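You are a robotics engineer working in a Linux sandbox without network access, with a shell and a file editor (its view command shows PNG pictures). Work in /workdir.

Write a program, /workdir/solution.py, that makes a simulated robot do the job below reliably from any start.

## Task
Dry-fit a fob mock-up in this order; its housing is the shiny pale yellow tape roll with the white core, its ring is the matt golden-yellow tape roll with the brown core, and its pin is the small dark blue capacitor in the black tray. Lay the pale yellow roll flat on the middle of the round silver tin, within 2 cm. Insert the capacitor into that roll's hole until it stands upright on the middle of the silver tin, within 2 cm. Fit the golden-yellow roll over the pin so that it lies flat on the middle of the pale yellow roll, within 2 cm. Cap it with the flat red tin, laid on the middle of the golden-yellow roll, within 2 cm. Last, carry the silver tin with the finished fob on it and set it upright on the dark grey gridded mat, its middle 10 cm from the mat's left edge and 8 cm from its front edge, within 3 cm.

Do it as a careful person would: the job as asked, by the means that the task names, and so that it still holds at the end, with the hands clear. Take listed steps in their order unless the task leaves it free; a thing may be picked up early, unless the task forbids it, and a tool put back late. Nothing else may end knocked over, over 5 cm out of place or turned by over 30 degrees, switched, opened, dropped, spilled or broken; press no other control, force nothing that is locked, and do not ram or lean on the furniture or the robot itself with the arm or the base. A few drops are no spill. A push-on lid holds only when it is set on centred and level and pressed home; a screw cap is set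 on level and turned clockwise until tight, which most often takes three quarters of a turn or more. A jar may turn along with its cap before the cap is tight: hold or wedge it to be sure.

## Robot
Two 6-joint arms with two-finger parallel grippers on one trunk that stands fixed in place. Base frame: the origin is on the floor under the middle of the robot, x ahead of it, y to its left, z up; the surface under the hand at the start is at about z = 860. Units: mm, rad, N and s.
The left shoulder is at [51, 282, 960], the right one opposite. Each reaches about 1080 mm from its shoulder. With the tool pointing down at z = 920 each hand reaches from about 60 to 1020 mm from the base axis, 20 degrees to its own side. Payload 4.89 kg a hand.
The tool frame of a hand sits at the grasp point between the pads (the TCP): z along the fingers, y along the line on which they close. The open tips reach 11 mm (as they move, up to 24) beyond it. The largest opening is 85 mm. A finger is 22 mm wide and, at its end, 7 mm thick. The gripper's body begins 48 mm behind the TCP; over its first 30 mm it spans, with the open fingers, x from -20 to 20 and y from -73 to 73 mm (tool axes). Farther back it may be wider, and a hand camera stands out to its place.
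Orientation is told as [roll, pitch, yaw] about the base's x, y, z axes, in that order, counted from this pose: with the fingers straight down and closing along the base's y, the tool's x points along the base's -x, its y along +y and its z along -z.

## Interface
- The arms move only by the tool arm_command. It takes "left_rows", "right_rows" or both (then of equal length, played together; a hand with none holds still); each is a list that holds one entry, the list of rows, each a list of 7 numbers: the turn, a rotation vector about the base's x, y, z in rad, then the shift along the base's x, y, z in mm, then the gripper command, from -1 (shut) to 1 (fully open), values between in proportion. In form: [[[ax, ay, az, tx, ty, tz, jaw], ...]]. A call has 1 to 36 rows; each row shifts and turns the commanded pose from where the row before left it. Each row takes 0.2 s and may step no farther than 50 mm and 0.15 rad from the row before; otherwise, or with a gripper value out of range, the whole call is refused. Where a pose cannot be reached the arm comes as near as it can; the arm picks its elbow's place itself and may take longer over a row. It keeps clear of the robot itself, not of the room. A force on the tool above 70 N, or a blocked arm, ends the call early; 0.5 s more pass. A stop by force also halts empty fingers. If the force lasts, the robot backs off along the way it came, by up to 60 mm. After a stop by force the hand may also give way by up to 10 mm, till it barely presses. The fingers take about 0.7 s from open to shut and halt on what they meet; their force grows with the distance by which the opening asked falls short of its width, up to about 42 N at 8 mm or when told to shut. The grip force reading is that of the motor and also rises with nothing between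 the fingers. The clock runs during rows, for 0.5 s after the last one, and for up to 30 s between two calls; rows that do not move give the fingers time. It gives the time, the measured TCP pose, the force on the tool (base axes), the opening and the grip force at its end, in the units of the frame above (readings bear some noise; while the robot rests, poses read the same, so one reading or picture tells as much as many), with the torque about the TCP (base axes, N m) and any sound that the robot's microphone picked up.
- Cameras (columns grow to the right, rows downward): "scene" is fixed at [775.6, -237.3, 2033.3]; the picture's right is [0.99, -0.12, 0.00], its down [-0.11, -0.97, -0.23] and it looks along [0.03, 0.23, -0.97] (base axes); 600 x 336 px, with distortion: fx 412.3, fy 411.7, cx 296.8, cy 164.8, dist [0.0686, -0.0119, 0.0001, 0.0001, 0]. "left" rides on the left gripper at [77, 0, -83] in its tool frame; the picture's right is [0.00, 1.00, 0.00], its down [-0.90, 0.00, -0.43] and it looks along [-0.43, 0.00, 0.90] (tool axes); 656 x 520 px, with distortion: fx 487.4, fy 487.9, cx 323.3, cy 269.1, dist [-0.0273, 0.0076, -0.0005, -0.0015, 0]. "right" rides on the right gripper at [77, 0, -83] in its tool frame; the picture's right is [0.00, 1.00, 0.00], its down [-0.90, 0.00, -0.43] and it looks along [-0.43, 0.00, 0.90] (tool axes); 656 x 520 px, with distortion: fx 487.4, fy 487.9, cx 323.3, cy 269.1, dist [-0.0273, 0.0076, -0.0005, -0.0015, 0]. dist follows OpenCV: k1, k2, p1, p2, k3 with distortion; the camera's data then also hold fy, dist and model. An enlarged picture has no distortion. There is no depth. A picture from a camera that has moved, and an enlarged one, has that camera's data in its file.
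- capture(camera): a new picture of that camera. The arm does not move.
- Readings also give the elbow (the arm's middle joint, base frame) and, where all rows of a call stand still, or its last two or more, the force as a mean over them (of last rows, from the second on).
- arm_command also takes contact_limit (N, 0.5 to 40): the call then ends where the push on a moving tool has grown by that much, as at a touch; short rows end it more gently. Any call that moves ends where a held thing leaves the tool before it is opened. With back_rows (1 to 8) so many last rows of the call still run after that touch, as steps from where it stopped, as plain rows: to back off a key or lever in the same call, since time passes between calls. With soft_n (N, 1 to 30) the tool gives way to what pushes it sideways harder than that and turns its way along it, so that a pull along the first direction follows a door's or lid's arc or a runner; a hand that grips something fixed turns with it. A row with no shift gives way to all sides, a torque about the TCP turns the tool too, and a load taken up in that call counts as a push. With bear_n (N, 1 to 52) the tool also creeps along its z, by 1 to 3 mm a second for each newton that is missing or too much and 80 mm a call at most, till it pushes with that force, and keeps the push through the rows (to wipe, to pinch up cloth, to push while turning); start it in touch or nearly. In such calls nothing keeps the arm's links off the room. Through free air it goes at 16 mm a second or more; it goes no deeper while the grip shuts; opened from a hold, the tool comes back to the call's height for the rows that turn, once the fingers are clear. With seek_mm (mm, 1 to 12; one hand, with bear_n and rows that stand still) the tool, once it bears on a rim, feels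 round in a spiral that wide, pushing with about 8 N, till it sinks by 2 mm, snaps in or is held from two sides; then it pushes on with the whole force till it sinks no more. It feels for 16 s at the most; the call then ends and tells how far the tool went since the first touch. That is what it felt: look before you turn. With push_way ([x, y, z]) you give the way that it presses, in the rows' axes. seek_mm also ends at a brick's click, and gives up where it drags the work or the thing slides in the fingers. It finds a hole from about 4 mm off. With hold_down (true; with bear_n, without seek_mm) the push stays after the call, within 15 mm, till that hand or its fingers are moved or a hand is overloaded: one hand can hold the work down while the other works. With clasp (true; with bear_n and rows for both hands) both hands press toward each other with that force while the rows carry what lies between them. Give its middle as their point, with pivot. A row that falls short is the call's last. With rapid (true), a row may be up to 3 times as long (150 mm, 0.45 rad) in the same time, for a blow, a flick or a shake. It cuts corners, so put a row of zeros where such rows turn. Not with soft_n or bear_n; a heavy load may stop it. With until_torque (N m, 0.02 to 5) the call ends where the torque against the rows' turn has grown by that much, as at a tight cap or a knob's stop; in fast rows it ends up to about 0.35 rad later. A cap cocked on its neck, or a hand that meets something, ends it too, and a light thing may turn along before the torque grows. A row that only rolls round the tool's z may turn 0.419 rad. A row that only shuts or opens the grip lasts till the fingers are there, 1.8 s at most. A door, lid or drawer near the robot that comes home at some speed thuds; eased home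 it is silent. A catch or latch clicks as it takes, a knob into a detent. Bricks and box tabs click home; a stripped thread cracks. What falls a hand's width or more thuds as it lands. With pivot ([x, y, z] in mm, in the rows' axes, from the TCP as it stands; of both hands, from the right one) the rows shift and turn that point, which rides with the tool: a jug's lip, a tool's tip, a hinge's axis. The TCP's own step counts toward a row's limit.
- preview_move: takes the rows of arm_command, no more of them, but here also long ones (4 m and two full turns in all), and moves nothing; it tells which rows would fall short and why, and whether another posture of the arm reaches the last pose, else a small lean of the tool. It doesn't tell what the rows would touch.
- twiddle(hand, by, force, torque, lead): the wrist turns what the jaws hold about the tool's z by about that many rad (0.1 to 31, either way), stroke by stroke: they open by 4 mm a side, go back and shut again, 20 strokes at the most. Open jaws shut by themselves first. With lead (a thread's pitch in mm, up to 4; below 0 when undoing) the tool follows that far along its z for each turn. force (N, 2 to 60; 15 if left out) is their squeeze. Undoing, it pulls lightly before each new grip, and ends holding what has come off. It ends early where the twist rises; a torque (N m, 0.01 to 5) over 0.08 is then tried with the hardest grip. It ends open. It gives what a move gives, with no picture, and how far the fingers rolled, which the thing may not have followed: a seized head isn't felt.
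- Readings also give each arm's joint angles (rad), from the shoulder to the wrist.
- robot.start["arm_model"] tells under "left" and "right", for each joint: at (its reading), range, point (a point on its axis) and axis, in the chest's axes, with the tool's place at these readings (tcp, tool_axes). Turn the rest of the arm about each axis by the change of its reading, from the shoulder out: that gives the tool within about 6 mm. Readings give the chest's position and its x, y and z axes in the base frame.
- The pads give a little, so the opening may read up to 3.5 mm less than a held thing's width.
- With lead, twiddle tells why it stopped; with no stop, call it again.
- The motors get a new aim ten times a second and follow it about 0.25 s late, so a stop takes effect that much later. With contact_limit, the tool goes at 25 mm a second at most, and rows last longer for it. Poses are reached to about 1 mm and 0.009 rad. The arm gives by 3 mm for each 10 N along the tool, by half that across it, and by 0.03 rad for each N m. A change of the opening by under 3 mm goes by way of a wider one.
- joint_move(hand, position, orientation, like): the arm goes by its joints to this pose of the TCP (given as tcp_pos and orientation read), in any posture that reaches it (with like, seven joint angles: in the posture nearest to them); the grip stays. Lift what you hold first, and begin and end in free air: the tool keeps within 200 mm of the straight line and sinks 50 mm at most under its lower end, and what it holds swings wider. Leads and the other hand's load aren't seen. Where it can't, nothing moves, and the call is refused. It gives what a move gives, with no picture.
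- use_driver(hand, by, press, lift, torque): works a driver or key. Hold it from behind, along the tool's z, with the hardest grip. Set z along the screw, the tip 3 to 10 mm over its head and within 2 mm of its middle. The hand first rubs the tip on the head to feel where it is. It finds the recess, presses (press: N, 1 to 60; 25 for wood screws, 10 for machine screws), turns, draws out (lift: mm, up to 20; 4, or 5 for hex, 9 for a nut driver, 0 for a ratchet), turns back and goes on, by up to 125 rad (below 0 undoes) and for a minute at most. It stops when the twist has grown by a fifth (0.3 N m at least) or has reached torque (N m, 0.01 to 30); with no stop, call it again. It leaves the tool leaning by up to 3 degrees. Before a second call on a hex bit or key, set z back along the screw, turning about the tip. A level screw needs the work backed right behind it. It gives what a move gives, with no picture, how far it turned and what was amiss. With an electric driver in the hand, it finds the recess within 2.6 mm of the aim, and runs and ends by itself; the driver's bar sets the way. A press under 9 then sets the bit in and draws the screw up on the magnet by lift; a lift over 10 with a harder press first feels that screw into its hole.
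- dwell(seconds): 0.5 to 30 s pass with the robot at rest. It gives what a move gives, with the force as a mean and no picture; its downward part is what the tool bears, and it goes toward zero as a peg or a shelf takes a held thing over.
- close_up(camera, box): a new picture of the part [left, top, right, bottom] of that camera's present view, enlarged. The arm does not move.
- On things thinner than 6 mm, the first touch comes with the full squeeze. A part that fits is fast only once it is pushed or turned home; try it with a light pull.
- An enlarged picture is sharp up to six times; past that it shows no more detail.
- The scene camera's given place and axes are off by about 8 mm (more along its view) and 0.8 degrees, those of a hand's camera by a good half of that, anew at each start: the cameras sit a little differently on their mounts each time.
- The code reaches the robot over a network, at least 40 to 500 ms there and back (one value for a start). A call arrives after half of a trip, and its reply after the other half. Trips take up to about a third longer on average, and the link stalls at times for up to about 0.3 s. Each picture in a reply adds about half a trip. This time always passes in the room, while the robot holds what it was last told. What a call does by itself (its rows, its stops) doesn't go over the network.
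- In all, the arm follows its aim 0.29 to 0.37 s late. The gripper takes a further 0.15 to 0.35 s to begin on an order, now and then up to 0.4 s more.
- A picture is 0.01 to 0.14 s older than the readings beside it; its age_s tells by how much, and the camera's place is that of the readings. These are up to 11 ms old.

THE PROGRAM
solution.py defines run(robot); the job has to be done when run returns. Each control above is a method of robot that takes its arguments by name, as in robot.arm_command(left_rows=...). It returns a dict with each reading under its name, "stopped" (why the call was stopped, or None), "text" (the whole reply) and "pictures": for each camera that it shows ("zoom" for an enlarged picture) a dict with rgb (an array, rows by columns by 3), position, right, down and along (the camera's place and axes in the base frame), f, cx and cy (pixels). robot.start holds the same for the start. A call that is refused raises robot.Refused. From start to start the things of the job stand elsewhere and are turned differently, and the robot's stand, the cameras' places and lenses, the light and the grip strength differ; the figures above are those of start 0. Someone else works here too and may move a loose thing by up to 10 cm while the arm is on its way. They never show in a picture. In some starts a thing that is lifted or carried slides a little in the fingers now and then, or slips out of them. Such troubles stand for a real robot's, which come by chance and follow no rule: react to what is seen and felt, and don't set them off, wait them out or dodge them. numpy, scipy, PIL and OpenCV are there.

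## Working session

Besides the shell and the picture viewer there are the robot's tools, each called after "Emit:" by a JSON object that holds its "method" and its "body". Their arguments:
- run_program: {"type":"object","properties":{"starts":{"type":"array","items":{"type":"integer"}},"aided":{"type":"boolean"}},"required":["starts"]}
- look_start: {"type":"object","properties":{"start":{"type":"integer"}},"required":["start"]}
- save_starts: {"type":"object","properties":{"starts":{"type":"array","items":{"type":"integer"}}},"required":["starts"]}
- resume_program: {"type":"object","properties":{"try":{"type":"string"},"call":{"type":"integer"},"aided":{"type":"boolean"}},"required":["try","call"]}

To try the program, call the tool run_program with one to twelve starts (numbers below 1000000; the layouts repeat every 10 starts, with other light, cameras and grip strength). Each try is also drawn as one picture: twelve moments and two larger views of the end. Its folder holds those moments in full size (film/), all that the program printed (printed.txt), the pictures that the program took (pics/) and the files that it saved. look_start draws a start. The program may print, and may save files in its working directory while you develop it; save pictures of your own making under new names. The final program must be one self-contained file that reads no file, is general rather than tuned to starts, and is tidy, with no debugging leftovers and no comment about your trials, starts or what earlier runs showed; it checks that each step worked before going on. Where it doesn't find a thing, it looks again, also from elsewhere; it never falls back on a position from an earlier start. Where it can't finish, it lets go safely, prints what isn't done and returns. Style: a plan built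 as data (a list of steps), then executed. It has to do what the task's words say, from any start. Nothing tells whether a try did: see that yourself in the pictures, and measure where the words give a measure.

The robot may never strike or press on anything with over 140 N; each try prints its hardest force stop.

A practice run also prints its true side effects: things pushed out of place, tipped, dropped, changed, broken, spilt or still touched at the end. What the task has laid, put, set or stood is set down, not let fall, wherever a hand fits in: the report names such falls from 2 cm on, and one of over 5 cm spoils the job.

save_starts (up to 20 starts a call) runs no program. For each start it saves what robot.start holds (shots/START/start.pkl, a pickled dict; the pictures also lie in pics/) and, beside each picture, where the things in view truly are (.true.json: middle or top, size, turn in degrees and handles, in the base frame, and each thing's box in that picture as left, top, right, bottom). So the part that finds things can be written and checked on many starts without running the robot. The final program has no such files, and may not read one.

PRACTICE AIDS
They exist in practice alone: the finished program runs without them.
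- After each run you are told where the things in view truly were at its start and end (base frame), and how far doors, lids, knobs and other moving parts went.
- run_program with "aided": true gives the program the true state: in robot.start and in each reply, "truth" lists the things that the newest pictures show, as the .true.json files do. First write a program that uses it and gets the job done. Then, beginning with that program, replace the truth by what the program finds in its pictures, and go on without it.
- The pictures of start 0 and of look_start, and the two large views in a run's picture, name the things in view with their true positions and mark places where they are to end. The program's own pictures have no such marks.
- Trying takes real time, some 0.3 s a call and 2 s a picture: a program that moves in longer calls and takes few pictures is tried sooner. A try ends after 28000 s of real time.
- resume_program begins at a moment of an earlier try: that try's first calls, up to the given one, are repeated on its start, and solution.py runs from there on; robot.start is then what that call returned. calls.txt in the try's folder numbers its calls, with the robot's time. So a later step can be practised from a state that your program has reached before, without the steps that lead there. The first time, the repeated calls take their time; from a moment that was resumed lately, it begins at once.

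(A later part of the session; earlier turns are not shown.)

```bash
cd /workdir && cat src/c_bench.py src/d_arm.py
```

```text
# ---------------------------------------------------------------------------- the map of the bench

MAP_CORNER, MAP_SHAPE, MAP_PITCH = np.array([350.0, -700.0]), (400, 700), 2.0
MAP_CELLS = MAP_CORNER + MAP_PITCH * np.moveaxis(np.indices(MAP_SHAPE), 0, -1)
MAT_THICKNESS, TRAY_SIZE, TRAY_HEIGHT, CLUTTER_HEIGHT = 2.0, np.array([110.0, 150.0]), 22.0, 60.0
STACKED = {"silver": BENCH, "pale": BENCH + 23, "pin": BENCH + 23, "gold": BENCH + 43, "red": BENCH + 62}


class Frame(NamedTuple):
    """A place and a turn on the bench."""
    origin: np.ndarray
    yaw: float

    def local(self, points):
        return (points[..., :2] - self.origin) @ Rotation.from_euler("z", self.yaw).as_matrix()[:2, :2]

    def point(self, ahead, left, z):
        return np.r_[self.origin, z] + ahead * heading(self.yaw) + left * heading(self.yaw + np.pi / 2)


def on_map(grid, points):
    cells = np.clip(np.rint((points[..., :2] - MAP_CORNER) / MAP_PITCH).astype(int), 0, np.array(MAP_SHAPE) - 1)
    return grid[cells[..., 0], cells[..., 1]]


def spread(grid, margin):
    """Each cell's greatest value within this distance."""
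    size = 2 * round(margin / MAP_PITCH) + 1
    return cv2.dilate(np.float32(grid), cv2.getStructuringElement(cv2.MORPH_ELLIPSE, (size, size)))


def mosaic(views, feature, z):
    """The mean of a feature over the views that show each map cell at height z; 0 where none does."""
    total = sum(v.flatten(np.float32(np.dstack([feature(v) * (v.hidden == 0), v.hidden == 0])),
                          z, MAP_CORNER, MAP_SHAPE, MAP_PITCH) for v in views)
    return total[..., 0] / np.maximum(total[..., 1], 0.5)


def dark_grey(view):
    light, red, blue = cv2.split(cv2.medianBlur(view.colour, 5))
    return (blue - red > 0.28) & (blue - red < 0.7) & (light < -0.1)


def gridded(view):
    lines = cv2.morphologyEx(view.colour[..., 0], cv2.MORPH_TOPHAT, np.ones((7, 7))).clip(0, 0.15)
    return dark_grey(view) * ramp(cv2.blur(lines, (25, 25)), 0.015, 0.035)


def best_frame(layers, yaws):
    """Where features best fill their regions (each a test of local x and y): the least share and the frame."""
    offsets = MAP_PITCH * (np.moveaxis(np.indices((151, 151)), 0, -1) - 75)
    found = []
    for yaw in np.radians(yaws):
        regions = [np.float32(test(*np.moveaxis(Frame(np.zeros(2), yaw).local(offsets), -1, 0))) for _, test in layers]
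        shares = np.dstack([cv2.filter2D(layer[0], -1, r / r.sum(), borderType=cv2.BORDER_CONSTANT)
                            for layer, r in zip(layers, regions)])
        cell = np.unravel_index(shares.sum(2).argmax(), MAP_SHAPE)
        found.append((shares[cell].sum(), shares[cell].min(), Frame(MAP_CELLS[cell], yaw)))
    return max(found, key=lambda f: f[0])[1:]


def find_mat(views):
    """The mat's front left corner, with x along its left edge; None if it isn't seen."""
    grid, bare = mosaic(views, gridded, BENCH + MAT_THICKNESS), mosaic(views, View.bare, BENCH)
    grey = mosaic(views, dark_grey, BENCH + MAT_THICKNESS)
    share, corner = best_frame([
        (grid, lambda x, y: (x > 0) & (x < 70) & (y < 0) & (y > -130)),
        (grey, lambda x, y: (x > 0) & (x < 12) & (y < 0) & (y > -130)),
        (grey, lambda x, y: (x > 0) & (x < 70) & (y < 0) & (y > -12)),
        (bare, lambda x, y: (x > -12) & (x < 0) & (y < 12) & (y > -130)),
        (bare, lambda x, y: (x > -12) & (x < 70) & (y < 12) & (y > 0)),
    ], np.arange(-40, 41, 2))
    return corner if share > 0.5 else None


def find_tray(views):
    """The middle of the black tray; None if it isn't seen."""
    def beyond(x, y):
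        return np.maximum(abs(x) - TRAY_SIZE[0] / 2, abs(y) - TRAY_SIZE[1] / 2)

    dark = mosaic(views, dark_grey, BENCH + TRAY_HEIGHT)
    other = mosaic(views, lambda v: ~dark_grey(v), BENCH + TRAY_HEIGHT)
    share, middle = best_frame([(dark, lambda x, y: abs(beyond(x, y) + 12) < 12),
                                (other, lambda x, y: abs(beyond(x, y) - 8) < 8)], np.arange(-90, 90, 5))
    return middle if share > 0.8 else None


def upright(name, foot):
    return Pose(foot + SHAPES[name].height / 2 * UP)


def settled(views, name, pose):
    """A pose that is nearly upright is taken to be upright, and one that nearly lies, to lie."""
    if pose.tilt > {"pin": 25, "red": 10}.get(name, 8) and abs(pose.tilt - 90) > 12:
        return pose
    axis = UP if pose.tilt < 45 else unit(pose.axis * [1, 1, 0])
    return fit_pose([v for v in views if v.shows(pose.middle)] or views, name, Pose(pose.middle, axis), 3).pose


class Bench:
    """What is known to lie where."""

    def __init__(self):
        self.poses, self.last_seen, self.mat, self.tray = {}, {}, None, None
        self.bare = np.zeros(MAP_SHAPE, bool)
        self.top = np.zeros(MAP_SHAPE, np.uint8)
        self.clutter = np.zeros(MAP_SHAPE, np.uint8)

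    def note_fixtures(self, views):
        """Map the mat, the tray, the bench top and the blue mat with its clutter."""
        self.mat, self.tray = find_mat(views) or self.mat, find_tray(views) or self.tray
        self.bare |= cv2.medianBlur(mosaic(views, View.bare, BENCH), 5) > 0.6
        blue = mosaic(views, lambda v: (v.colour[..., 1] < -0.5) & (v.colour[..., 2] > 0.35), BENCH) > 0.6
        for region, cells in ((self.top, self.bare), (self.clutter, blue)):
            points = cv2.findNonZero(cv2.morphologyEx(np.uint8(cells), cv2.MORPH_OPEN, np.ones((11, 11))) | region)
            if points is not None:
                cv2.fillConvexPoly(region, cv2.convexHull(points), 1)

    def note_things(self, views):
        """Bring the poses up to date with these views; a thing that isn't where it was is forgotten."""
        before, self.poses, unsure = self.poses, {}, {}
        self.last_seen.update((name, pose.middle) for name, pose in before.items())

        def likely(point):
            return self.may_hold_thing(point) and apart(point, self.last_seen.get(name, point)) < 250

        for name in SHAPES:
            fit = search(views, name, self.may_hold_thing)
            if fit.merit > 2.7 or fit.merit > 2.5 and likely(fit.pose.middle):
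                self.poses[name] = settled(views, name, fit.pose)
            else:
                unsure[name] = fit
        for name, fit in reversed(unsure.items()):
            pose = self.hidden_pose(name, before.get(name))
            if not pose and name in before and not any(v.shows(before[name].middle, 45) for v in views):
                pose = before[name]
            if not pose and not (fit.good and likely(fit.pose.middle)):
                for view in views:
                    view.blank_out(view.fingers() + [skin(*other, 4.0) for other in self.poses.items()])
                fit = search(views, name, likely)
            if pose or fit.good:
                self.poses[name] = pose or settled(views, name, fit.pose)
        for name in sorted(self.poses, key=self.foot):
            self.correct_height(name, views)

    def correct_height(self, name, views):
        """Take a thing that stands or lies level to rest on what is beneath it."""
        pose = self.poses[name]
        levels = [on_map(self.heights(SHAPES), pose.middle)]
        levels += [p.middle[2] + SHAPES[other].height / 2 for other, p in self.poses.items() if name in self.riders(other)]
        drop = min((self.foot(name) - level for level in levels), key=abs)
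        if round(pose.tilt) in (0, 90) and abs(drop) < (14 if name == "pin" else 4):
            seen = [v.at_height(v.project(pose.middle), pose.middle[2] - drop) for v in views if v.shows(pose.middle)]
            self.poses[name] = Pose(seen[0] if len(seen) == 1 else pose.middle - drop * UP, pose.axis)

    def hidden_pose(self, name, last):
        """Where an unseen thing must be, to judge by those that rest on it; None if nothing tells."""
        height = SHAPES[name].height
        for other, pose in self.poses.items():
            if last and apart(pose.middle, last.middle) < 22 and self.foot(other) > last.middle[2] + height / 2 - 3:
                return last
        upper = {"silver": "pale", "pale": "gold", "gold": "red", "pin": "red" if last else None}.get(name)
        if upper in self.poses and self.poses[upper].tilt < 1 and abs(self.foot(upper) - STACKED[upper]) < 4:
            return upright(name, np.r_[self.poses[upper].middle[:2], self.foot(upper) - STACKED[upper] + STACKED[name]])
        return None

    def on_mat(self, points, margin=0.0):
        ahead, left = np.moveaxis(self.mat.local(points), -1, 0)
        return (ahead > -margin) & (left < margin)

    def may_hold_thing(self, point):
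        if self.mat and self.on_mat(point):
            return self.mat.local(point)[0] < 200 and not on_map(self.clutter, point - 25 * heading(self.mat.yaw))
        return bool(on_map(self.top, point))

    def foot(self, name):
        return skin(name, self.poses[name], 4.0)[:, 2].min()

    def riders(self, name):
        """The things that lie on this one or over it, the topmost first."""
        middle = self.poses[name].middle
        return sorted((other for other, pose in self.poses.items() if pose.middle[2] > middle[2] + 4
                       and apart(pose.middle, middle) < SHAPES[name].radius + SHAPES[other].radius - 6),
                      key=lambda other: -self.poses[other].middle[2])

    def heights(self, without):
        """How high each cell is taken up, leaving out the named things."""
        heights = np.where(cv2.erode(self.clutter, np.ones((21, 21))), BENCH + CLUTTER_HEIGHT, BENCH).astype(np.float32)
        if self.mat:
            heights += MAT_THICKNESS * self.on_mat(MAP_CELLS)
        if self.tray:
            beyond = (np.abs(self.tray.local(MAP_CELLS)) - TRAY_SIZE / 2).max(-1)
            heights += np.select([beyond < -9, beyond < 2], [4.0, TRAY_HEIGHT])
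        for name in self.poses.keys() - set(without):
            points = skin(name, self.poses[name], 1.2)
            cells = tuple(on_map(index, points) for index in np.indices(MAP_SHAPE))
            np.maximum.at(heights, cells, points[:, 2])
        return heights

    def free_spot(self, name):
        """A place near the thing, on the bare bench, that has room around it and that both arms reach."""
        free = self.bare & (self.heights([]) <= BENCH)
        room = cv2.distanceTransform(np.uint8(free), cv2.DIST_L2, 5) * MAP_PITCH
        reach = np.maximum(*(apart(MAP_CELLS, SHOULDER * [1, side, 1]) for side in (1, -1)))
        merit = room.clip(0, 65) - 0.05 * apart(MAP_CELLS, self.poses[name].middle) - (reach - 830).clip(0)
        return np.r_[MAP_CELLS[np.unravel_index(merit.argmax(), MAP_SHAPE)], BENCH]

    def shift(self, name, by):
        """Note that the thing has been shifted, along with whatever it is stacked with."""
        middle = self.poses[name].middle
        for other, pose in self.poses.items():
            if other == name or (apart(pose.middle, middle) < 22 and np.linalg.norm(by) > 3):
                self.poses[other] = Pose(pose.middle + by, pose.axis)


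# ---------------------------------------------------------------------------- arms and the room they need

SHOULDER = np.array([60.0, 420.0, 960.0])  # where the left arm's first two axes meet
HOVER = 60.0
HAND_BODY = np.array(
    list(itertools.product((-20, 0, 20), np.linspace(-73, 73, 11), (-48, -63, -78)))
    + list(itertools.product((55, 77, 100), (-22, 0, 22), (-70, -88, -106)))
    + list(itertools.product((-60,), (-22, 0, 22), (-108, -124, -140)))
    + [(40 * np.cos(a), 40 * np.sin(a), z) for a in np.arange(12) * np.pi / 6 for z in range(-80, -250, -20)])


def finger_points(width, opening):
    """Points, in the tool's axes, of the room that the fingers sweep between these two openings."""
    return np.array([(x, side * y, tip_reach(width) - back) for side in (1, -1) for x in np.linspace(-11, 11, 6)
                     for back, thick in ((0, 7), (8, 11), (15, 15), (30, 21), (45, 26))
                     for y in np.linspace(width / 2 + 3, opening / 2 + thick, 4)])


def strain(side, tools):
    """For each tool pose: by how much the arm is short of full stretch, and its wrist clear of the bench."""
    axes = tool_axes(tools)
    ahead, along = -axes[..., 0], axes[..., 2]
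    wrist = tools[:, :3] - 242 * along - SHOULDER * [1, side, 1]
    azimuth = np.arctan2(wrist[:, 1], wrist[:, 0]) + side * np.arcsin(133.3 / np.hypot(*wrist[:, :2].T).clip(134))
    out = np.stack([np.cos(azimuth), np.sin(azimuth), 0 * azimuth], -1)
    link = unit(np.cross(along, np.cross(UP, out)))
    forearm = wrist - 100 * link
    twist = np.arccos((link * ahead).sum(1).clip(-1, 1))
    spare = 806 - np.hypot((forearm * out).sum(1), forearm[:, 2])
    return (np.where((twist < 2.9) & (abs(tools[:, 5] - azimuth) < 2.8), spare, -1),
            forearm[:, 2] + SHOULDER[2] - BENCH - 90)


class Room:
    """The room that there is over a map of heights."""

    def __init__(self, heights):
        self.heights = {margin: spread(heights, margin) for margin in (2, 6, 14)}

    def gaps(self, tools, points, floor=BENCH):
        """For each side margin and tool pose: how far these points of the tool are above all else."""
        points = tools[:, None, :3] + points @ tool_axes(tools).swapaxes(1, 2)
        return [(points[..., 2] - on_map(h, points).clip(floor)).min(1) for h in self.heights.values()]

    def awkwardness(self, side, tools, width, opening):
        """A cost for bringing the hand straight down into each tool pose; infinite where it can't be."""
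        tight, near, wide = self.gaps(tools, finger_points(width, opening))
        body = self.gaps(tools, HAND_BODY)[-1]
        spare, wrist = strain(side, tools)
        spare = np.minimum(spare, strain(side, shifted(tools, 1.5 * HOVER * UP))[0])
        cost = 30 * (near < 1) + 10 * (wide < 1) + 10 * (ramp(body, 10, 0) + ramp(spare, 20, 0) + ramp(wrist, 25, 0))
        return np.where((tight > 1) & (body > 1) & (spare > 3) & (wrist > 0), cost, np.inf)

    def arch(self, side, tools, points, floor, stride):
        """A path through these tool poses, raised to keep the tool's points clear and drawn in to stay in reach."""
        low = np.concatenate([np.linspace(a, b, 2 + int(max(apart(a, b) / stride, abs(a - b)[3:].sum() / 0.12)))
                              for a, b in zip(tools, tools[1:])])
        index = np.arange(len(low))
        for _ in range(15):
            needed = low[:, 2] + np.maximum(15 - self.gaps(low, points, floor)[-1], -strain(side, low)[1]).clip(0)
            path = low.copy()
            path[:, 2] = (needed - 0.5 * stride * (abs(index[:, None] - index) - 1).clip(0)).max(1)
            far = 1 + np.flatnonzero(strain(side, path)[0][1:-1] < 2)
            if not len(far):
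                break
            low[far, :2] += 10 * unit(SHOULDER[:2] * [1, side] - low[far, :2])
        return path


class Arm:
    """One arm with its gripper and its camera. Every move starts from the measured pose."""

    def __init__(self, robot, name):
        self.robot, self.name, self.side = robot, name, 1 if name == "left" else -1
        self.home = np.array([430.0, 400.0 * self.side, BENCH + 240, 0, 0, 0])
        self.opening, self.holding = FULL_OPENING, False
        self.mount, self.bench_colour = np.zeros(6), np.zeros(3)
        self.read(robot.start)

    def read(self, reply):
        self.tool = np.r_[reply[self.name + "_tcp_pos"], reply[self.name + "_orientation"]]
        self.width = reply[self.name + "_gripper_width"]

    def rows(self, path):
        """The command rows that lead through these tool poses, one row each."""
        poses = np.array([self.tool, *path])
        turns = Rotation.from_euler("xyz", poses[:, 3:])
        jaw = np.full(len(path), 2 * self.opening / FULL_OPENING - 1)
        return np.c_[(turns[1:] * turns[:-1].inv()).as_rotvec(), np.diff(poses[:, :3], axis=0), jaw].tolist()

    def follow(self, path, stride=48.0, **options):
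        """Go through these tool poses; returns why the arm was stopped, or None."""
        poses = [self.tool]
        for tool in path:
            change = tool - poses[-1]
            count = 1 + int(max(np.linalg.norm(change[:3]) / stride, np.abs(change[3:]).sum() / 0.14))
            poses += list(np.linspace(poses[-1], tool, count + 1)[1:])
        rows = self.rows(poses[1:])
        for first in range(0, len(rows), 36):
            reply = self.robot.arm_command(**{self.name + "_rows": [rows[first:first + 36]]}, **options)
            self.read(reply)
            if reply["stopped"]:
                return reply["stopped"]
        return None

    def go(self, path, stride=48.0, **options):
        stopped = self.follow(path, stride, **options)
        if stopped:
            raise Trouble(f"the {self.name} arm was stopped: {stopped}")
        if np.linalg.norm(self.tool[:3] - path[-1][:3]) > 10:
            raise Trouble(f"the {self.name} arm fell short of its aim")

    def descend(self, tool):
        """Feel the way down to this tool pose and take up what the arm falls short of it."""
        self.go([tool], 5.0, contact_limit=6)
        for _ in range(2):
            if abs(self.tool[2] - tool[2]) > 0.5 or apart(self.tool, tool) > 1.3:
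                self.go([tool], 5.0, contact_limit=6)

    def rise(self, height):
        self.follow([shifted(self.tool, height * UP)], 15.0)

    def grip(self, opening):
        self.opening = min(opening, FULL_OPENING)
        self.follow([self.tool])

    def look(self):
        picture = self.robot.capture(camera=self.name)["pictures"][self.name]
        return View(picture, self.tool, self.width, self.mount, self.bench_colour)

    def calibrate(self, views):
        """Calibrate the camera from these views of it, and correct them; returns whether that worked."""
        self.bench_colour = bench_colour(views)
        for view in views:
            view.prepare(np.zeros(6), self.bench_colour)
        mount = find_mount(views)
        self.mount = self.mount if mount is None else mount
        for view in views:
            view.prepare(self.mount, self.bench_colour)
        return mount is not None


# ---------------------------------------------------------------------------- choosing grips and routes

class Grip(NamedTuple):
    cost: float
    arm: Arm
    tool: np.ndarray
    width: float
    opening: float


class Route(NamedTuple):
    """A path that brings a held thing over its target, and the tool pose that sets it down."""
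    cost: float
    path: np.ndarray
    rest: np.ndarray


def tool_at(tips, width, lean, yaw):
    """The tool pose that puts the middle of the finger tips at this point."""
    return np.r_[tips + tip_reach(width) * (np.sin(lean) * heading(yaw) + np.cos(lean) * UP), 0, lean, yaw]


def holds_on(name, pose):
    """Ways to hold the thing, whatever is around it: (width, tool pose, cost)."""
    width = 2 * (SHAPES[name].disc if name == "red" else SHAPES[name].radius)
    if name == "silver":  # from the side, under the fob that rides on it
        for lean, yaw in itertools.product(np.radians((66, 60, 54)), np.radians(range(-150, 151, 6))):
            tips = pose.middle + (2 + 11 * np.sin(lean) - SHAPES[name].height / 2) * UP - 8 * heading(yaw)
            yield width, tool_at(tips, width, lean, yaw), -150 * lean
        return
    yaws = np.radians(range(-120, 121, 15))
    if pose.tilt > 1:
        yaws = (np.arctan2(pose.axis[1], pose.axis[0]) + np.array([np.pi, 0])) % (2 * np.pi) - np.pi
    # How far the tips pass the middle: the capacitor is held high, to go into the hole, the red tin by its lid.
    deepest = {"pin": 3.0 if pose.tilt > 1 else -4.5, "red": -0.2}.get(name, 6.0)
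    leeway = [(0, 0), (2.5, 0)] + [(0, 5), (0, -5)] * (name == "pin")  # less deep, or off the pads' middle
    for yaw, lean, (short, aside) in itertools.product(yaws, np.radians(range(-36, 70, 6)), leeway):
        backward = np.sin(lean) * heading(yaw) + np.cos(lean) * UP
        askew = np.sqrt(max(0, 1 - (backward @ pose.axis) ** 2))
        depth = deepest - short - (0 if name == "pin" else 5 * askew)
        if (pose.tilt > 1 or lean <= 0) and (name != "red" or depth > -2.8):
            yield (width, tool_at(pose.middle - depth * backward + aside * heading(yaw), width, lean, yaw),
                   80 * askew + 15 * abs(lean) + 6 * abs(yaw) + 15 * short + 4 * abs(aside))
    if name == "pin" and pose.tilt > 70:  # by its ends, if it lies against something
        for yaw in (yaws + 1.5 * np.pi) % (2 * np.pi) - np.pi:
            yield 29.0, tool_at(pose.middle + 2 * pose.axis - 5 * UP, 29.0, 0, yaw), 200


def grips(arm, room, name, pose, failed):
    """The arm's grips on the thing that have room and are in reach, the best first; failed ones count as worse."""
    found = []
    for width, holds in itertools.groupby(holds_on(name, pose), key=lambda hold: hold[0]):
        _, tools, costs = map(np.array, zip(*holds))
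        costs = costs + sum(20 * (abs(tools - f.tool)[:, 3:].max(1) < 0.2) for f in failed if f.arm is arm)
        for play, extra in ((25, 0), (8, 100 if name == "silver" else 25)):
            opening = min(width + play, FULL_OPENING)
            total = costs + extra + room.awkwardness(arm.side, tools, width, opening) + apart(arm.tool, tools) / 100
            found += [Grip(cost, arm, tool, width, opening) for cost, tool in zip(total, tools) if cost < np.inf]
    return sorted(found, key=lambda grip: grip.cost)


def route(room, grip, name, held, target, via):
    """The best route, by way of these points, for a thing in this grip; None if there is none."""
    lying = target.tilt > 45
    own_axis = held.axis
    if name != "pin" and held.tilt > 45 and held.axis @ tool_axes(grip.tool)[:, 2] > 0:
        own_axis = -held.axis
    wanted = unit(own_axis * [1, 1, 0]) if lying else UP
    righting = Rotation.from_rotvec(unit(np.cross(own_axis, wanted)) * np.arccos(np.clip(own_axis @ wanted, -1, 1)))
    if righting.apply(tool_axes(grip.tool)[:, 2])[2] > -0.3:  # the hand would have to lie too flat
        return None
    swings = np.radians(range(-180, 180, 5))
    turns = Rotation.from_rotvec(swings[:, None] * UP) * righting
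    tools = np.c_[target.middle + turns.apply(grip.tool[:3] - held.middle),
                  (turns * Rotation.from_euler("xyz", grip.tool[3:])).as_euler("xyz")]
    sink = 8 if name == "pin" and target.middle[2] > STACKED["pin"] else 0  # the fingers stop on the roll
    costs = (room.awkwardness(grip.arm.side, shifted(tools, sink * UP), grip.width, release(name, grip))
             + 6 * abs(swings) + 100 * lying * (1 - turns.apply(own_axis) @ target.axis))
    load = (skin(name, held, 8.0) - grip.tool[:3]) @ tool_axes(grip.tool)
    points = np.concatenate([load, finger_points(grip.width, grip.width), HAND_BODY])
    best = np.argsort(costs)[:min(5, np.isfinite(costs).sum())]
    for cost, tool in zip(costs[best], tools[best]):
        corners = [grip.tool] + [shifted(tool, point - target.middle) for point in via] + [tool]
        path = room.arch(grip.arm.side, corners, points, BENCH + (5 if name == "silver" else 20), 20.0)
        if (strain(grip.arm.side, path)[0] > 0).all():
            return Route(cost, path, tool)
    return None


def release(name, grip):
    """The opening with which the thing is let go."""
    return min(grip.width + {"pin": 6, "silver": 25}.get(name, 16), FULL_OPENING)
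```

```bash
cd /workdir && cat src/e_job.py
```

```text
# ---------------------------------------------------------------------------- looking and handling

# Overlapping views of the bench within reach, for each hand: x, y, height over the bench, yaw in degrees.
SWEEP = {"right": [(580, -420, 255, 0), (700, -330, 180, 70), (580, -170, 255, 0), (700, -200, 160, -70)],
         "left": [(620, 300, 240, 0), (700, 230, 180, -70), (580, 30, 255, 0), (700, 100, 160, 70)]}


class Worker:
    """Both arms at the bench; one of them works at a time."""

    def __init__(self, robot):
        self.robot, self.bench = robot, Bench()
        self.arms = [Arm(robot, name) for name in SWEEP]
        self.focus, self.last_grip = None, None
        self.failed_grips = {name: [] for name in SHAPES}

    def way_to(self, arm, tool):
        """A clear path for the empty hand to this tool pose."""
        points = np.concatenate([finger_points(0, FULL_OPENING), HAND_BODY])
        return Room(self.bench.heights([])).arch(arm.side, [arm.tool, tool], points, BENCH + 40, 40.0)

    def in_reach(self, arm, tool, onward=()):
        """Whether the arm can go to this tool pose and on through others, once the other arm has made way."""
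        path = np.array([*self.way_to(arm, tool), *onward])
        path = path[np.linspace(0, len(path) - 1, min(len(path), 36)).round().astype(int)]
        rows = {a.name + "_rows": [a.rows(path if a is arm else [a.home] * len(path))] for a in self.arms}
        try:
            return "fall short" not in self.robot.preview_move(**rows)["text"]
        except self.robot.Refused:
            return False

    def travel(self, arm, tool, opening=FULL_OPENING):
        """Bring the empty hand to this tool pose, with the other one out of its way."""
        others = [(other, other.home) for other in self.arms if other is not arm and apart(other.tool, other.home) > 10]
        arm.opening = opening
        for mover, end in others + [(arm, tool)]:
            path = self.way_to(mover, end)
            mover.go([*path, path[-1]])

    def look_at(self, point, height, yaw=0.0, past=-30.0):
        """A view of the point, from as near to it as either arm comes."""
        wanted = np.r_[point[:2] + past * heading(yaw)[:2], BENCH + height, 0, 0, yaw]
        for back, arm in itertools.product(range(0, 600, 20), sorted(self.arms, key=lambda a: apart(a.tool, point))):
            tool = shifted(wanted, back * unit((arm.home[:3] - point) * [1, 1, 0]))
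            if strain(arm.side, tool[None])[0] > 5 and self.in_reach(arm, tool):
                self.travel(arm, tool)
                return arm.look()
        raise Trouble("no arm can look there")

    def look_around(self, point):
        """See anew what lies near this point, from three sides."""
        views = [self.look_at(point, 160, yaw, past) for yaw, past in ((-1.1, -40), (1.1, -40), (0, 35))]
        self.bench.note_fixtures(views)
        self.bench.note_things(views)

    def sweep(self, wanted):
        """Look over the whole bench, from other places too if need be, till the wanted things are found."""
        seen = {arm: [] for arm in self.arms}
        for offset in ((0, 0, 0), (70, 40, 30), (-60, -60, -20)):
            views, calibrated = [], True
            for arm in self.arms:
                for x, y, height, yaw in SWEEP[arm.name]:
                    self.travel(arm, shifted(np.array([x, y, BENCH + height, 0, 0, np.radians(yaw)]), offset))
                    views.append(arm.look())
                    seen[arm].append(views[-1])
                calibrated &= arm.mount.any() or arm.calibrate(seen[arm])
            if calibrated:
                self.bench.note_fixtures(views)
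                self.bench.note_things(views)
                if self.bench.mat and all(name in self.bench.poses for name in wanted):
                    return True
        return False

    def find(self, name):
        """Look for a thing where it was last seen, and then all over the bench."""
        if name in self.bench.last_seen:
            self.look_around(self.bench.last_seen[name])
        if name not in self.bench.poses and not self.sweep([name]):
            raise Lost(f"the {SHAPES[name].words} is not to be found")

    def track(self, view, name):
        """Note where the thing now is, by what lies uppermost on it; returns how it has shifted."""
        top = (self.bench.riders(name) + [name])[0] if name == "silver" else name
        pose = locate(view, top, self.bench.poses[top])
        if not pose:
            raise Trouble(f"the {SHAPES[top].words} is not seen where it should be")
        shift = pose.middle - self.bench.poses[top].middle
        self.bench.shift(top, shift)
        return shift

    def load(self, name):
        """The thing and what goes along with it."""
        return [name] + (self.bench.riders(name) if name == "silver" else [])

    def choose(self, name, foot, via):
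        """A grip, and where it takes the thing: to this foot if it can, else to a free spot on the way."""
        pose, spot = self.bench.poses[name], self.bench.free_spot(name)
        room = Room(self.bench.heights(self.load(name)))
        targets = [(upright(name, foot), via)] if foot is not None else []
        targets.append((upright(name, spot), []))
        if name == "pin" and pose.tilt > 30:  # laid with its top toward the robot, it can be stood up
            targets.append((Pose(spot + SHAPES[name].radius * UP, heading(np.pi)), []))
        options = [grip for arm in self.arms for grip in grips(arm, room, name, pose, self.failed_grips[name])[:40]]
        for target, corners in targets:
            ways = [(grip, route(room, grip, name, pose, target, corners)) for grip in options]
            for grip, way in sorted((pair for pair in ways if pair[1]), key=lambda pair: pair[0].cost + pair[1].cost):
                if self.in_reach(grip.arm, shifted(grip.tool, HOVER * UP), [grip.tool, *way.path, way.rest]):
                    self.last_grip = grip
                    return grip, target, corners
        return None

    def take(self, name, foot, via):
        """Close the fingers on the thing, following it if it is moved meanwhile; None if there is no way."""
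        for _ in range(6):
            self.focus = self.bench.poses[name].middle
            choice = self.choose(name, foot, via)
            if not choice:
                return None
            _, arm, tool, width, opening = choice[0]
            self.travel(arm, shifted(tool, HOVER * UP), opening)
            shift = self.track(arm.look(), name)
            if np.linalg.norm(shift) > 3:
                continue
            arm.descend(shifted(tool, shift))
            if np.linalg.norm(self.track(arm.look(), name)) > 3:
                arm.rise(HOVER)
                continue
            arm.grip(width - 2.5)
            if name != "red":  # a hard squeeze could pop its lid
                arm.grip(0)
            if abs(arm.width - width) > 4.5:
                raise Trouble(f"the fingers did not close on the {SHAPES[name].words}")
            arm.holding = True
            return choice
        raise Trouble(f"the {SHAPES[name].words} does not keep still")

    def bear(self, arm, name, path, **options):
        """Carry the held thing along this path and note where that takes it; returns why it was stopped."""
        load, start = self.load(name), arm.tool
        stopped = arm.follow(path, **options)
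        for thing in load:
            self.bench.poses[thing] = self.bench.poses[thing].carried(start, arm.tool)
        self.focus = self.bench.poses[name].middle
        return stopped

    def check_hold(self, grip, name):
        """See that the thing is still held, and how it sits in the fingers; returns the view."""
        poses, view = self.bench.poses, grip.arm.look()
        if grip.arm.width < grip.width - (1.8 if name == "red" else 5):
            grip.arm.holding = False
            raise Trouble(f"the {SHAPES[name].words} has slipped out of the fingers")
        if name == "silver":
            top = (self.bench.riders(name) + [name])[0]
            fit = locate_held(view, top, poses[top], 3)
            slide = fit.pose.middle - poses[top].middle
            if fit.colours < 0.5 or np.linalg.norm(slide) > 11:
                raise Trouble("the silver tin or the fob on it has shifted in the fingers")
            for thing in self.load(name):
                poses[thing] = Pose(poses[thing].middle + slide * fit.good, poses[thing].axis)
            return view
        fit = locate_held(view, name, poses[name])
        if fit.good:
            askew = fit.pose.axis @ poses[name].axis < np.cos(np.radians(2 if SHAPES[name].core else 6))
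            poses[name] = Pose(fit.pose.middle, fit.pose.axis if askew else poses[name].axis)
        return view

    def check_base(self, view, name, base):
        """See, past the held thing, whether its base is still there; returns how that has shifted."""
        poses = self.bench.poses
        view.blank_out(view.fingers() + [skin(name, poses[name], 3.0)])
        fit = fit_pose([view], base, poses[base], 2)
        coloured = fit.colours > 0.3 or base == "silver"  # the tin mirrors what is held over it
        if coloured and fit.edges > 0.5 and apart(fit.pose.middle, poses[base].middle) < 3:
            return np.zeros(3)
        held = poses.pop(name)
        try:
            return self.track(view, base)
        finally:
            poses[name] = held

    def carry(self, grip, name, path):
        """Carry the held thing along this path, watching the hold; returns the last view."""
        legs = np.array_split(path, (len(path) + 1) // 2) if name == "silver" or len(path) < 3 else (path[:1], path[1:])
        for leg in legs:
            stopped = self.bear(grip.arm, name, leg, stride=12.0 if len(leg) < 3 else 24.0)
            view = self.check_hold(grip, name)
            if stopped:
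                raise Trouble(f"the {SHAPES[name].words} was stopped on its way: {stopped}")
        return view

    def set_down(self, grip, name, target, rest):
        """Lower the held thing till it touches, and let go if that is at its target; returns whether it was."""
        arm, poses = grip.arm, self.bench.poses
        self.bear(arm, name, [np.r_[rest[:2], arm.tool[2], rest[3:]], shifted(rest, -8 * UP)],
                  stride=2.0, contact_limit=3)
        if arm.tool[2] - rest[2] > {"pin": 9, "silver": 12}.get(name, 4):
            return False
        arm.grip(release(name, grip))
        arm.holding = False
        sunk = (target.middle - poses[name].middle) * UP
        for thing in self.load(name):
            poses[thing] = Pose(poses[thing].middle + sunk, UP if poses[thing].tilt < 10 else poses[thing].axis)
        arm.rise(HOVER)
        return True

    def bring(self, grip, name, target, via=(), base=None):
        """Carry the held thing to its target, following the base under that if it is moved, and set it down."""
        arm, view = grip.arm, None
        for _ in range(10):
            room = Room(self.bench.heights(self.load(name)))
            way = route(room, grip._replace(tool=arm.tool), name, self.bench.poses[name], target, () if view else via)
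            if not way:
                raise Trouble(f"the {SHAPES[name].words} cannot be brought to its place in this grip")
            off = abs(arm.tool - way.path[-1])
            if view and off[:3].max() < 3 and off[3:].max() < 0.1:
                shift = self.check_base(view, name, base) if base else np.zeros(3)
                target = Pose(target.middle + shift, target.axis)
                if np.linalg.norm(shift) > 3:
                    continue
                if self.set_down(grip, name, target, way.rest):
                    return
            view = self.carry(grip, name, way.path)
        raise Trouble(f"the {SHAPES[name].words} does not go down into its place")

    def move(self, name, foot=None, via=(), base=None, clear_way=True):
        """Set the thing upright with its foot here, over its base; else take it a stage nearer to that.

        With no foot given it is set aside on a free spot.
        """
        origin = self.bench.poses[name].middle
        try:
            taken = self.take(name, foot, via)
        except Trouble:
            self.failed_grips[name].append(self.last_grip)
            raise
        if not taken:
            near = [(apart(pose.middle, origin), other) for other, pose in self.bench.poses.items()
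                    if other not in self.load(name) + ["silver"] and apart(pose.middle, origin) < 90]
            if not (near and clear_way):
                raise Trouble(f"no hand can get at the {SHAPES[name].words}")
            return self.move(min(near)[1], clear_way=False)
        grip, target, corners = taken
        direct = foot is not None and apart(target.middle, foot) < 0.01
        try:
            self.bring(grip, name, target, corners, base if direct else None)
        except Trouble:
            if grip.arm.holding and direct and name != "silver":
                self.bring(grip, name, upright(name, self.bench.free_spot(name)))
                self.focus = foot
            raise
        if name == "silver" or target.tilt > 1:
            self.look_around(target.middle)
        else:
            self.track(self.look_at(target.middle, target.middle[2] - BENCH + 85, grip.arm.tool[5], 10), name)
        if foot is None:
            self.look_around(origin)

    def let_go(self):
        """Set down whatever is held, right where it is, and draw the hands up."""
        for arm in self.arms:
            if arm.holding:
                lowest = Room(np.full(MAP_SHAPE, BENCH)).gaps(arm.tool[None], finger_points(arm.width, arm.width))[0][0]
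                arm.follow([shifted(arm.tool, -lowest * UP)], 2.0, contact_limit=3)
                arm.holding = False
            if arm.tool[2] < BENCH + 130:
                arm.grip(max(arm.opening, arm.width + 20))
                arm.rise(BENCH + 130 - arm.tool[2])

    def retire(self):
        self.let_go()
        self.travel(self.arms[0], self.arms[0].home)


# ---------------------------------------------------------------------------- the plan

class Step(NamedTuple):
    """A thing is to stand upright on its base: within limit of its place in the end, within aim when set."""
    words: str
    action: Callable
    thing: str
    base: str
    limit: float
    aim: float
    centred_on: tuple = ()
    from_front_and_left: tuple = ()

    def place(self, bench):
        if self.base == "mat":
            return bench.mat.point(self.from_front_and_left[0], -self.from_front_and_left[1], BENCH + MAT_THICKNESS)
        return bench.poses[self.base].middle + SHAPES[self.base].height / 2 * UP

    def holds(self, bench, within):
        if self.thing not in bench.poses or not (bench.mat if self.base == "mat" else self.base in bench.poses):
            return False
        pose, place = bench.poses[self.thing], self.place(bench)
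        return pose.tilt < 8 and apart(pose.middle, place) < within and abs(bench.foot(self.thing) - place[2]) < 6


def fit_part(worker, step):
    """Add the step's part to the fob, once all that doesn't yet belong there is off it."""
    bench = worker.bench
    if "silver" not in bench.poses:
        return worker.find("silver")
    if bench.on_mat(bench.poses["silver"].middle, SHAPES["silver"].radius):
        return worker.move("silver")
    fitted = [earlier.thing for earlier in PLAN[:PLAN.index(step) + 1]]
    for name in bench.riders("silver") + (bench.riders(step.thing) if step.thing in bench.poses else []):
        if name not in fitted + ["silver"]:
            return worker.move(name)
    if step.thing not in bench.poses:
        return worker.find(step.thing)
    middle = np.mean([bench.poses[name].middle for name in step.centred_on], 0)
    return worker.move(step.thing, np.r_[middle[:2], step.place(bench)[2]], base=step.centred_on[0])


def carry_tin(worker, step):
    """Carry the tin with the fob to its place, coming onto the mat over its front edge."""
    bench = worker.bench
    bench.note_fixtures([worker.look_at(bench.mat.point(0, 0, BENCH), 240, past=-110)])
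    place, tin = step.place(bench), bench.poses["silver"].middle
    gate = upright("silver", place).middle - (step.from_front_and_left[0] + 40) * heading(bench.mat.yaw)
    try:
        worker.move("silver", place, [] if bench.on_mat(tin, 45) and apart(tin, place) < 130 else [gate])
    except Trouble:
        if any(arm.holding for arm in worker.arms):  # after a jolt the pin has to be seen again
            bench.last_seen["pin"] = bench.poses.pop("pin").middle
        raise


PLAN = [
    Step("lay the pale yellow roll on the silver tin", fit_part, "pale", "silver", 20, 7, ("silver",)),
    Step("stand the capacitor in that roll's hole", fit_part, "pin", "silver", 20, 15, ("pale",)),
    Step("fit the golden-yellow roll over the pin", fit_part, "gold", "pale", 20, 7, ("pale", "pin")),
    Step("cap the fob with the red tin", fit_part, "red", "gold", 20, 8, ("gold",)),
    Step("carry the silver tin to the mat", carry_tin, "silver", "mat", 30, 20, from_front_and_left=(80, 100)),
]
MOST_MOVES, MOST_TROUBLES = 40, 12


def undone(bench):
    """The steps that don't hold, with a margin for the error of measuring."""
    return [step for step in PLAN if not step.holds(bench, step.limit - 4)]


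def execute(worker):
    """Work on the first step that doesn't hold, until all do."""
    if not worker.sweep(SHAPES) and not worker.bench.mat:
        raise Lost("the bench with the gridded mat is not to be made out")
    troubles, rattled = 0, False
    for _ in range(MOST_MOVES):
        try:
            if rattled:
                worker.let_go()
                worker.look_around(worker.focus)
                rattled = False
            if not undone(worker.bench):
                return
            step = next(step for step in PLAN if not step.holds(worker.bench, step.aim))
            print("Step:", step.words)
            step.action(worker, step)
        except Trouble as trouble:
            print("Trouble:", trouble)
            troubles, rattled = troubles + 1, worker.focus is not None
            if troubles == MOST_TROUBLES:
                return


def run(robot):
    worker = Worker(robot)
    try:
        execute(worker)
    except (Lost, Trouble, robot.Refused) as reason:
        print("Giving up:", reason)
    try:
        worker.retire()
    except (Trouble, robot.Refused) as reason:
        print("The hands could not be drawn fully back:", reason)
    left = undone(worker.bench)
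    print("Not done: " + "; ".join(step.words for step in left) if left else "All steps are done.")
```

```bash
cd /workdir && cat dev/build.py && cat dev/story.sh && cat dev/lib.py && cat dev/drop.py && ls dev && python3 dev/build.py final && wc solution.py
```

```text
import glob,sys
core=''.join(open(f).read() for f in sorted(glob.glob('/workdir/src/[a-z]_*.py')))
mode=sys.argv[1] if len(sys.argv)>1 else 'final'
if mode!='final':
    faults=('\n'.join(sys.argv[2:])+'\n'+open(f'/workdir/dev/{mode}.py').read()).replace('\n','\n    ') if mode!='dev' else 'pass'
    core+=open('/workdir/dev/wrap.py').read().replace('FAULTS',faults)
compile(core,'s','exec'); open('/workdir/solution.py','w').write(core); print(mode,core.count('\n'),'lines')
#!/bin/bash
# compact story of a run: steps, troubles, choices, true tilts
for d in "$@"; do echo "== $d"; python3 - runs/${d/s/_start}/out.txt <<'PY'
import sys,re
T={};shown={};look=0;known=0
for l in open(sys.argv[1]):
    m=re.match(r'\s+truth (\w+) \[(.*)\] (\d+)',l)
    if m: T[m[1]]=tuple(int(float(x)) for x in m[2].split(','))+(int(m[3]),)
    m=re.match(r'\s+look (\d+)',l)
    if m: look=int(m[1])
    if 'KNOWN' in l:
        K={k:[float(x) for x in p.split()]+[int(t)] for k,p,t in re.findall(r"'(\w+)': '\[(.*?)\] t(\d+)",l)}; o=[]
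        for k in ('silver','pale','pin','gold','red'):
            t=T[k]
            if k not in K: o.append(f'{k} LOST {t}')
            elif max(abs(a-b) for a,b in zip(K[k][:3],t))>4.5 or abs(K[k][3]-t[3])>6: o.append(f'{k} OFF {[round(x) for x in K[k]]} true {t}')
            elif t[3]>3: o.append(f'{k} {t}')
        if abs(T['lid'][0]-T['red'][0])+abs(T['lid'][1]-T['red'][1])>8 and T['lid'][2]<900: o.append(f"lid? {T['lid']}")
        print(f'  seen@{look}',*o)
    elif 'CHOOSE' in l: print(' ',re.sub(r"\.\d?|[()',]|open \d+| [\d.]+s$",'',re.sub(r' +',' ',l.strip()))[7:],f'@{look}')
    elif l[0]!=' ' and not l.startswith('Step'): print(l.strip()[:90],f'@{look}')
    elif 'heard' in l: print('   ',l[l.index('heard'):].strip()[:40])
PY
done
import sys,glob,pickle,time,numpy as np,cv2
sys.path.insert(0,'/workdir/dev')
from data import load,pic
from PIL import Image
for f in sorted(glob.glob('/workdir/src/[a-z]_*.py')): exec(compile(open(f).read(),f,'exec'))
np.set_printoptions(precision=2,suppress=True,linewidth=200)
M=pickle.load(open('/workdir/dev/M.pkl','rb'))
BAD={('runs/003_start7','right'),('runs/005_start5','right'),('runs/005_start6','right')}
def full(run,l,raw=False):
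    m,b=(np.zeros(6),np.zeros(3)) if raw else M[run,l['cam']]
    if m is None or (run,l['cam']) in BAD: return None
    h=l['cam']; r=l['read']
    return View(pic(l),np.r_[r[h+'_tcp_pos'],r[h+'_orientation']],r[h+'_gripper_width'],m,b)
def true_mid(T,k):
    t=T[k]; c=np.array(t['centre'],float)
    if t['tilt']<8: c[2]=t['foot_top_z'][0]+SHAPES[k].height/2
    return c
def grid(ims,cols,out='/tmp/m.png',scale=1):
    ims=[np.clip(i,0,255).astype(np.uint8) for i in ims]; ims=[np.dstack([i]*3) if i.ndim==2 else i for i in ims]
    h=max(i.shape[0] for i in ims); w=max(i.shape[1] for i in ims); rows=(len(ims)+cols-1)//cols
    W=np.zeros((h*rows,w*cols,3),np.uint8)
    for k,i in enumerate(ims): W[h*(k//cols):h*(k//cols)+i.shape[0],w*(k%cols):w*(k%cols)+i.shape[1]]=i
    if scale!=1: W=cv2.resize(W,None,fx=scale,fy=scale,interpolation=cv2.INTER_AREA)
    Image.fromarray(W).save(out)
def overlay(v,k,pose,size=220,base=None,wide=1.35):
    half=np.hypot(SHAPES[k].radius,SHAPES[k].height/2)*wide/v.pixel_size(pose.middle); Z=size/2/half
    c=v.project(pose.middle); A=np.array([[Z,0,(half-c[0])*Z],[0,Z,(half-c[1])*Z]],float)
    im=cv2.warpAffine(v.rgb if base is None else base,A,(size,)*2,flags=cv2.INTER_CUBIC).clip(0,255).astype(np.uint8)
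    e=Edges(v,k,pose,1.0)
    for p in v.project(pose.middle+e.arms): cv2.circle(im,tuple(int(round(x)) for x in A@np.r_[p,1]),1,(0,255,0),-1)
    for p in e.pixels[e.clear]: cv2.circle(im,tuple(int(round(x)) for x in A@np.r_[p,1]),1,(255,0,0),-1)
    return im
def likeim(v,k):
    L=np.nan_to_num(v.likeness(k),nan=.3); return np.dstack([L[...,0],0*L[...,0],L[...,1]])*255
def LOG(run):
    run=run if run.startswith('runs/') else 'runs/'+run.replace('s','_start'); return load(run)
def VIEW(l): return View(pic(l),l['tool'],l['width'],l['mount'],l['bench'])
rng=np.random.default_rng(_S['seed']); victim=rng.choice(VICTIMS); frac=rng.uniform(*FRAC); done=[False]
bear=Worker.bear; cmd=_Proxy.arm_command; legs=[0]
def bear2(w,arm,name,path,**o):
    if name==victim and not done[0] and 'contact_limit' not in o and len(path)>1:
        legs[0]+=1
        if name!='silver' or legs[0]>=1+int(frac*5): done[0]=True; _S['drop']=True; print('FAULT',victim,round(frac,2))
    return bear(w,arm,name,path,**o)
def cmd2(s,**k):
    if not _S.pop('drop',False): return cmd(s,**k)
    key='left_rows' if 'left_rows' in k else 'right_rows'; rows=[list(r) for r in k[key][0]]; jaw=rows[0][6]
    n=min(int(frac*len(rows)),len(rows)-1) if victim!='silver' else 0; rows=rows[:n+2]
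    for r in rows[n:]: r[6]=min(1,2*(2*SHAPES[victim].radius+12)/85-1)
    cmd(s,**{key:[rows]}); cmd(s,**{key:[[[0,0,0,0,0,0 if victim=='silver' else 25,rows[-1][6]]]]})
    r=cmd(s,**{key:[[[0]*6+[jaw]]]}); r['stopped']='left the tool'; return r
Worker.bear=bear2; _Proxy.arm_command=cmd2
M.pkl
acc.py
aided1.py
aided2.py
build.py
data.py
drop.py
ed.py
ev.sh
evalfind.py
evalrep.py
head.py
head2.py
kin.py
lib.py
meas.py
mkflat.py
mont.py
see.py
see2.py
show.sh
story.sh
t_fp.py
t_mat.py
t_pin.py
wrap.py
final 1334 lines
 1334  8331 67397 solution.py
```

Emit:
{"method": "run_program", "body": {"starts": [41,42,43], "aided": false}}

```text
start 41: the program ran to its end; ended at 212 s after 131 calls; force stops 0; side effects: none; picture: runs/019_start41/film.png
truly, at the start (base frame, mm): heat tape roll middle [565.0, -156.0, 870.0], turned -150.0 degrees; alcohol pad tin middle [673.0, 64.0, 871.0], turned 13.0 degrees; capacitor middle [670.0, 280.0, 879.0], turned -90.0 degrees; insulating tape middle [549.0, -54.0, 869.0], turned -105.0 degrees; flux tin middle [650.0, -290.0, 864.0], turned -90.0 degrees; gridded bench mat middle [994.0, -87.0, 861.0], turned -90.0 degrees; antistatic tray middle [670.0, 280.0, 871.0], turned -90.0 degrees; supply lead plug middle [838.0, 250.0, 863.0], turned -90.0 degrees; flux tin lid middle [650.0, -290.0, 867.0], turned -90.0 degrees; antistatic brush middle [790.0, 470.0, 868.0], turned 0.0 degrees; supply lead middle [917.0, 349.0, 863.0]
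truly, at the end (base frame, mm): heat tape roll middle [851.0, 110.0, 895.0], turned -126.0 degrees; alcohol pad tin middle [852.0, 113.0, 873.0], turned 38.0 degrees; insulating tape middle [851.0, 112.0, 914.0], turned -79.0 degrees; flux tin middle [850.0, 111.0, 928.0], turned -65.0 degrees; gridded bench mat middle [994.0, -87.0, 861.0], turned -90.0 degrees; antistatic tray middle [670.0, 280.0, 871.0], turned -90.0 degrees; fine screwdriver middle [771.0, -526.0, 865.0], turned 92.0 degrees
truly, parts that move: disc hub turns from 0 (shut) to 360 (open) degrees: -0 at the start, -0 to -0 on the way, -0 at the end; reset lever turns from 0 (shut) to 22 (open) degrees: -0 at the start, -0 to -0 on the way, -0 at the end; fan push switch slides from 0 (shut) to 3 (open) mm: -0 at the start, -0 to -0 on the way, -0 at the end; fan rotor turns from 0 (shut) to 360 (open) degrees: 0 at the start, 0 to 0 on the way, 0 at the end
Step: lay the pale yellow roll on the silver tin
Step: stand the capacitor in that roll's hole
Step: fit the golden-yellow roll over the pin
Step: cap the fob with the red tin
Step: carry the silver tin to the mat
All steps are done.

start 42: the program ran to its end; ended at 215 s after 134 calls; force stops 0; side effects: none; picture: runs/019_start42/film.png
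truly, at the start (base frame, mm): heat tape roll middle [727.0, -10.0, 870.0], turned 179.0 degrees; alcohol pad tin middle [720.0, 83.0, 871.0], turned -140.0 degrees; capacitor middle [770.0, 280.0, 879.0], turned -90.0 degrees; insulating tape middle [707.0, -210.0, 869.0], turned -22.0 degrees; flux tin middle [750.0, -290.0, 864.0], turned -90.0 degrees; gridded bench mat middle [1094.0, -87.0, 861.0], turned -90.0 degrees; flux tin lid middle [750.0, -290.0, 867.0], turned -90.0 degrees; antistatic tray middle [770.0, 280.0, 871.0], turned -90.0 degrees; fine screwdriver middle [871.0, -526.0, 865.0], turned 92.0 degrees; fine screwdriver middle [888.0, -530.0, 865.0], turned 90.0 degrees; fine screwdriver middle [905.0, -534.0, 865.0], turned 88.0 degrees
truly, at the end (base frame, mm): heat tape roll middle [949.0, 113.0, 895.0], turned 178.0 degrees; alcohol pad tin middle [950.0, 112.0, 873.0], turned -141.0 degrees; insulating tape middle [951.0, 113.0, 914.0], turned -22.0 degrees; flux tin middle [952.0, 113.0, 928.0], turned -90.0 degrees; gridded bench mat middle [1094.0, -87.0, 861.0], turned -90.0 degrees; antistatic tray middle [770.0, 280.0, 871.0], turned -90.0 degrees; cleaning cloth middle [719.0, 618.0, 861.0], its own corners [[632.0, 693.0, 861.0], [644.0, 536.0, 861.0], [800.0, 545.0, 861.0], [789.0, 702.0, 861.0]], 100% lying open
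truly, parts that move: disc hub turns from 0 (shut) to 360 (open) degrees: -0 at the start, -0 to -0 on the way, -0 at the end; fan rotor turns from 0 (shut) to 360 (open) degrees: 0 at the start, 0 to 0 on the way, 0 at the end; reset lever turns from 0 (shut) to 22 (open) degrees: -0 at the start, -0 to -0 on the way, -0 at the end; fan push switch slides from 0 (shut) to 3 (open) mm: -0 at the start, -0 to -0 on the way, -0 at the end
Step: lay the pale yellow roll on the silver tin
Step: stand the capacitor in that roll's hole
Step: fit the golden-yellow roll over the pin
Step: cap the fob with the red tin
Step: carry the silver tin to the mat
All steps are done.

start 43: the program ran to its end; ended at 243 s after 130 calls; force stops 0; side effects: none; picture: runs/019_start43/film.png
truly, at the start (base frame, mm): heat tape roll middle [592.0, 90.0, 870.0], turned 63.0 degrees; alcohol pad tin middle [726.0, -16.0, 871.0], turned 90.0 degrees; capacitor middle [720.0, 230.0, 879.0], turned -90.0 degrees; insulating tape middle [697.0, -438.0, 869.0], turned 117.0 degrees; flux tin middle [700.0, -340.0, 864.0], turned -90.0 degrees; gridded bench mat middle [1044.0, -137.0, 861.0], turned -90.0 degrees; flux tin lid middle [700.0, -340.0, 867.0], turned -90.0 degrees; antistatic tray middle [720.0, 230.0, 871.0], turned -90.0 degrees
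truly, at the end (base frame, mm): heat tape roll middle [900.0, 62.0, 895.0], turned 88.0 degrees; alcohol pad tin middle [900.0, 62.0, 873.0], turned 115.0 degrees; insulating tape middle [903.0, 65.0, 914.0], turned 142.0 degrees; flux tin middle [902.0, 66.0, 928.0], turned -65.0 degrees; gridded bench mat middle [1044.0, -137.0, 861.0], turned -90.0 degrees; cleaning cloth middle [668.0, 568.0, 861.0], its own corners [[582.0, 643.0, 861.0], [594.0, 486.0, 861.0], [750.0, 495.0, 861.0], [739.0, 652.0, 861.0]], 100% lying open; antistatic tray middle [720.0, 230.0, 871.0], turned -90.0 degrees
truly, parts that move: disc hub turns from 0 (shut) to 360 (open) degrees: -0 at the start, -0 to -0 on the way, -0 at the end; reset lever turns from 0 (shut) to 22 (open) degrees: -0 at the start, -0 to -0 on the way, -0 at the end; fan rotor turns from 0 (shut) to 360 (open) degrees: 0 at the start, 0 to 0 on the way, 0 at the end; voltage dial turns from 0 (shut) to 240 (open) degrees: 0 at the start, 0 to 0 on the way, 0 at the end; fan push switch slides from 0 (shut) to 3 (open) mm: -0 at the start, -0 to -0 on the way, -0 at the end
Step: lay the pale yellow roll on the silver tin
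Step: stand the capacitor in that roll's hole
Step: fit the golden-yellow roll over the pin
Step: cap the fob with the red tin
Step: carry the silver tin to the mat
All steps are done.
```

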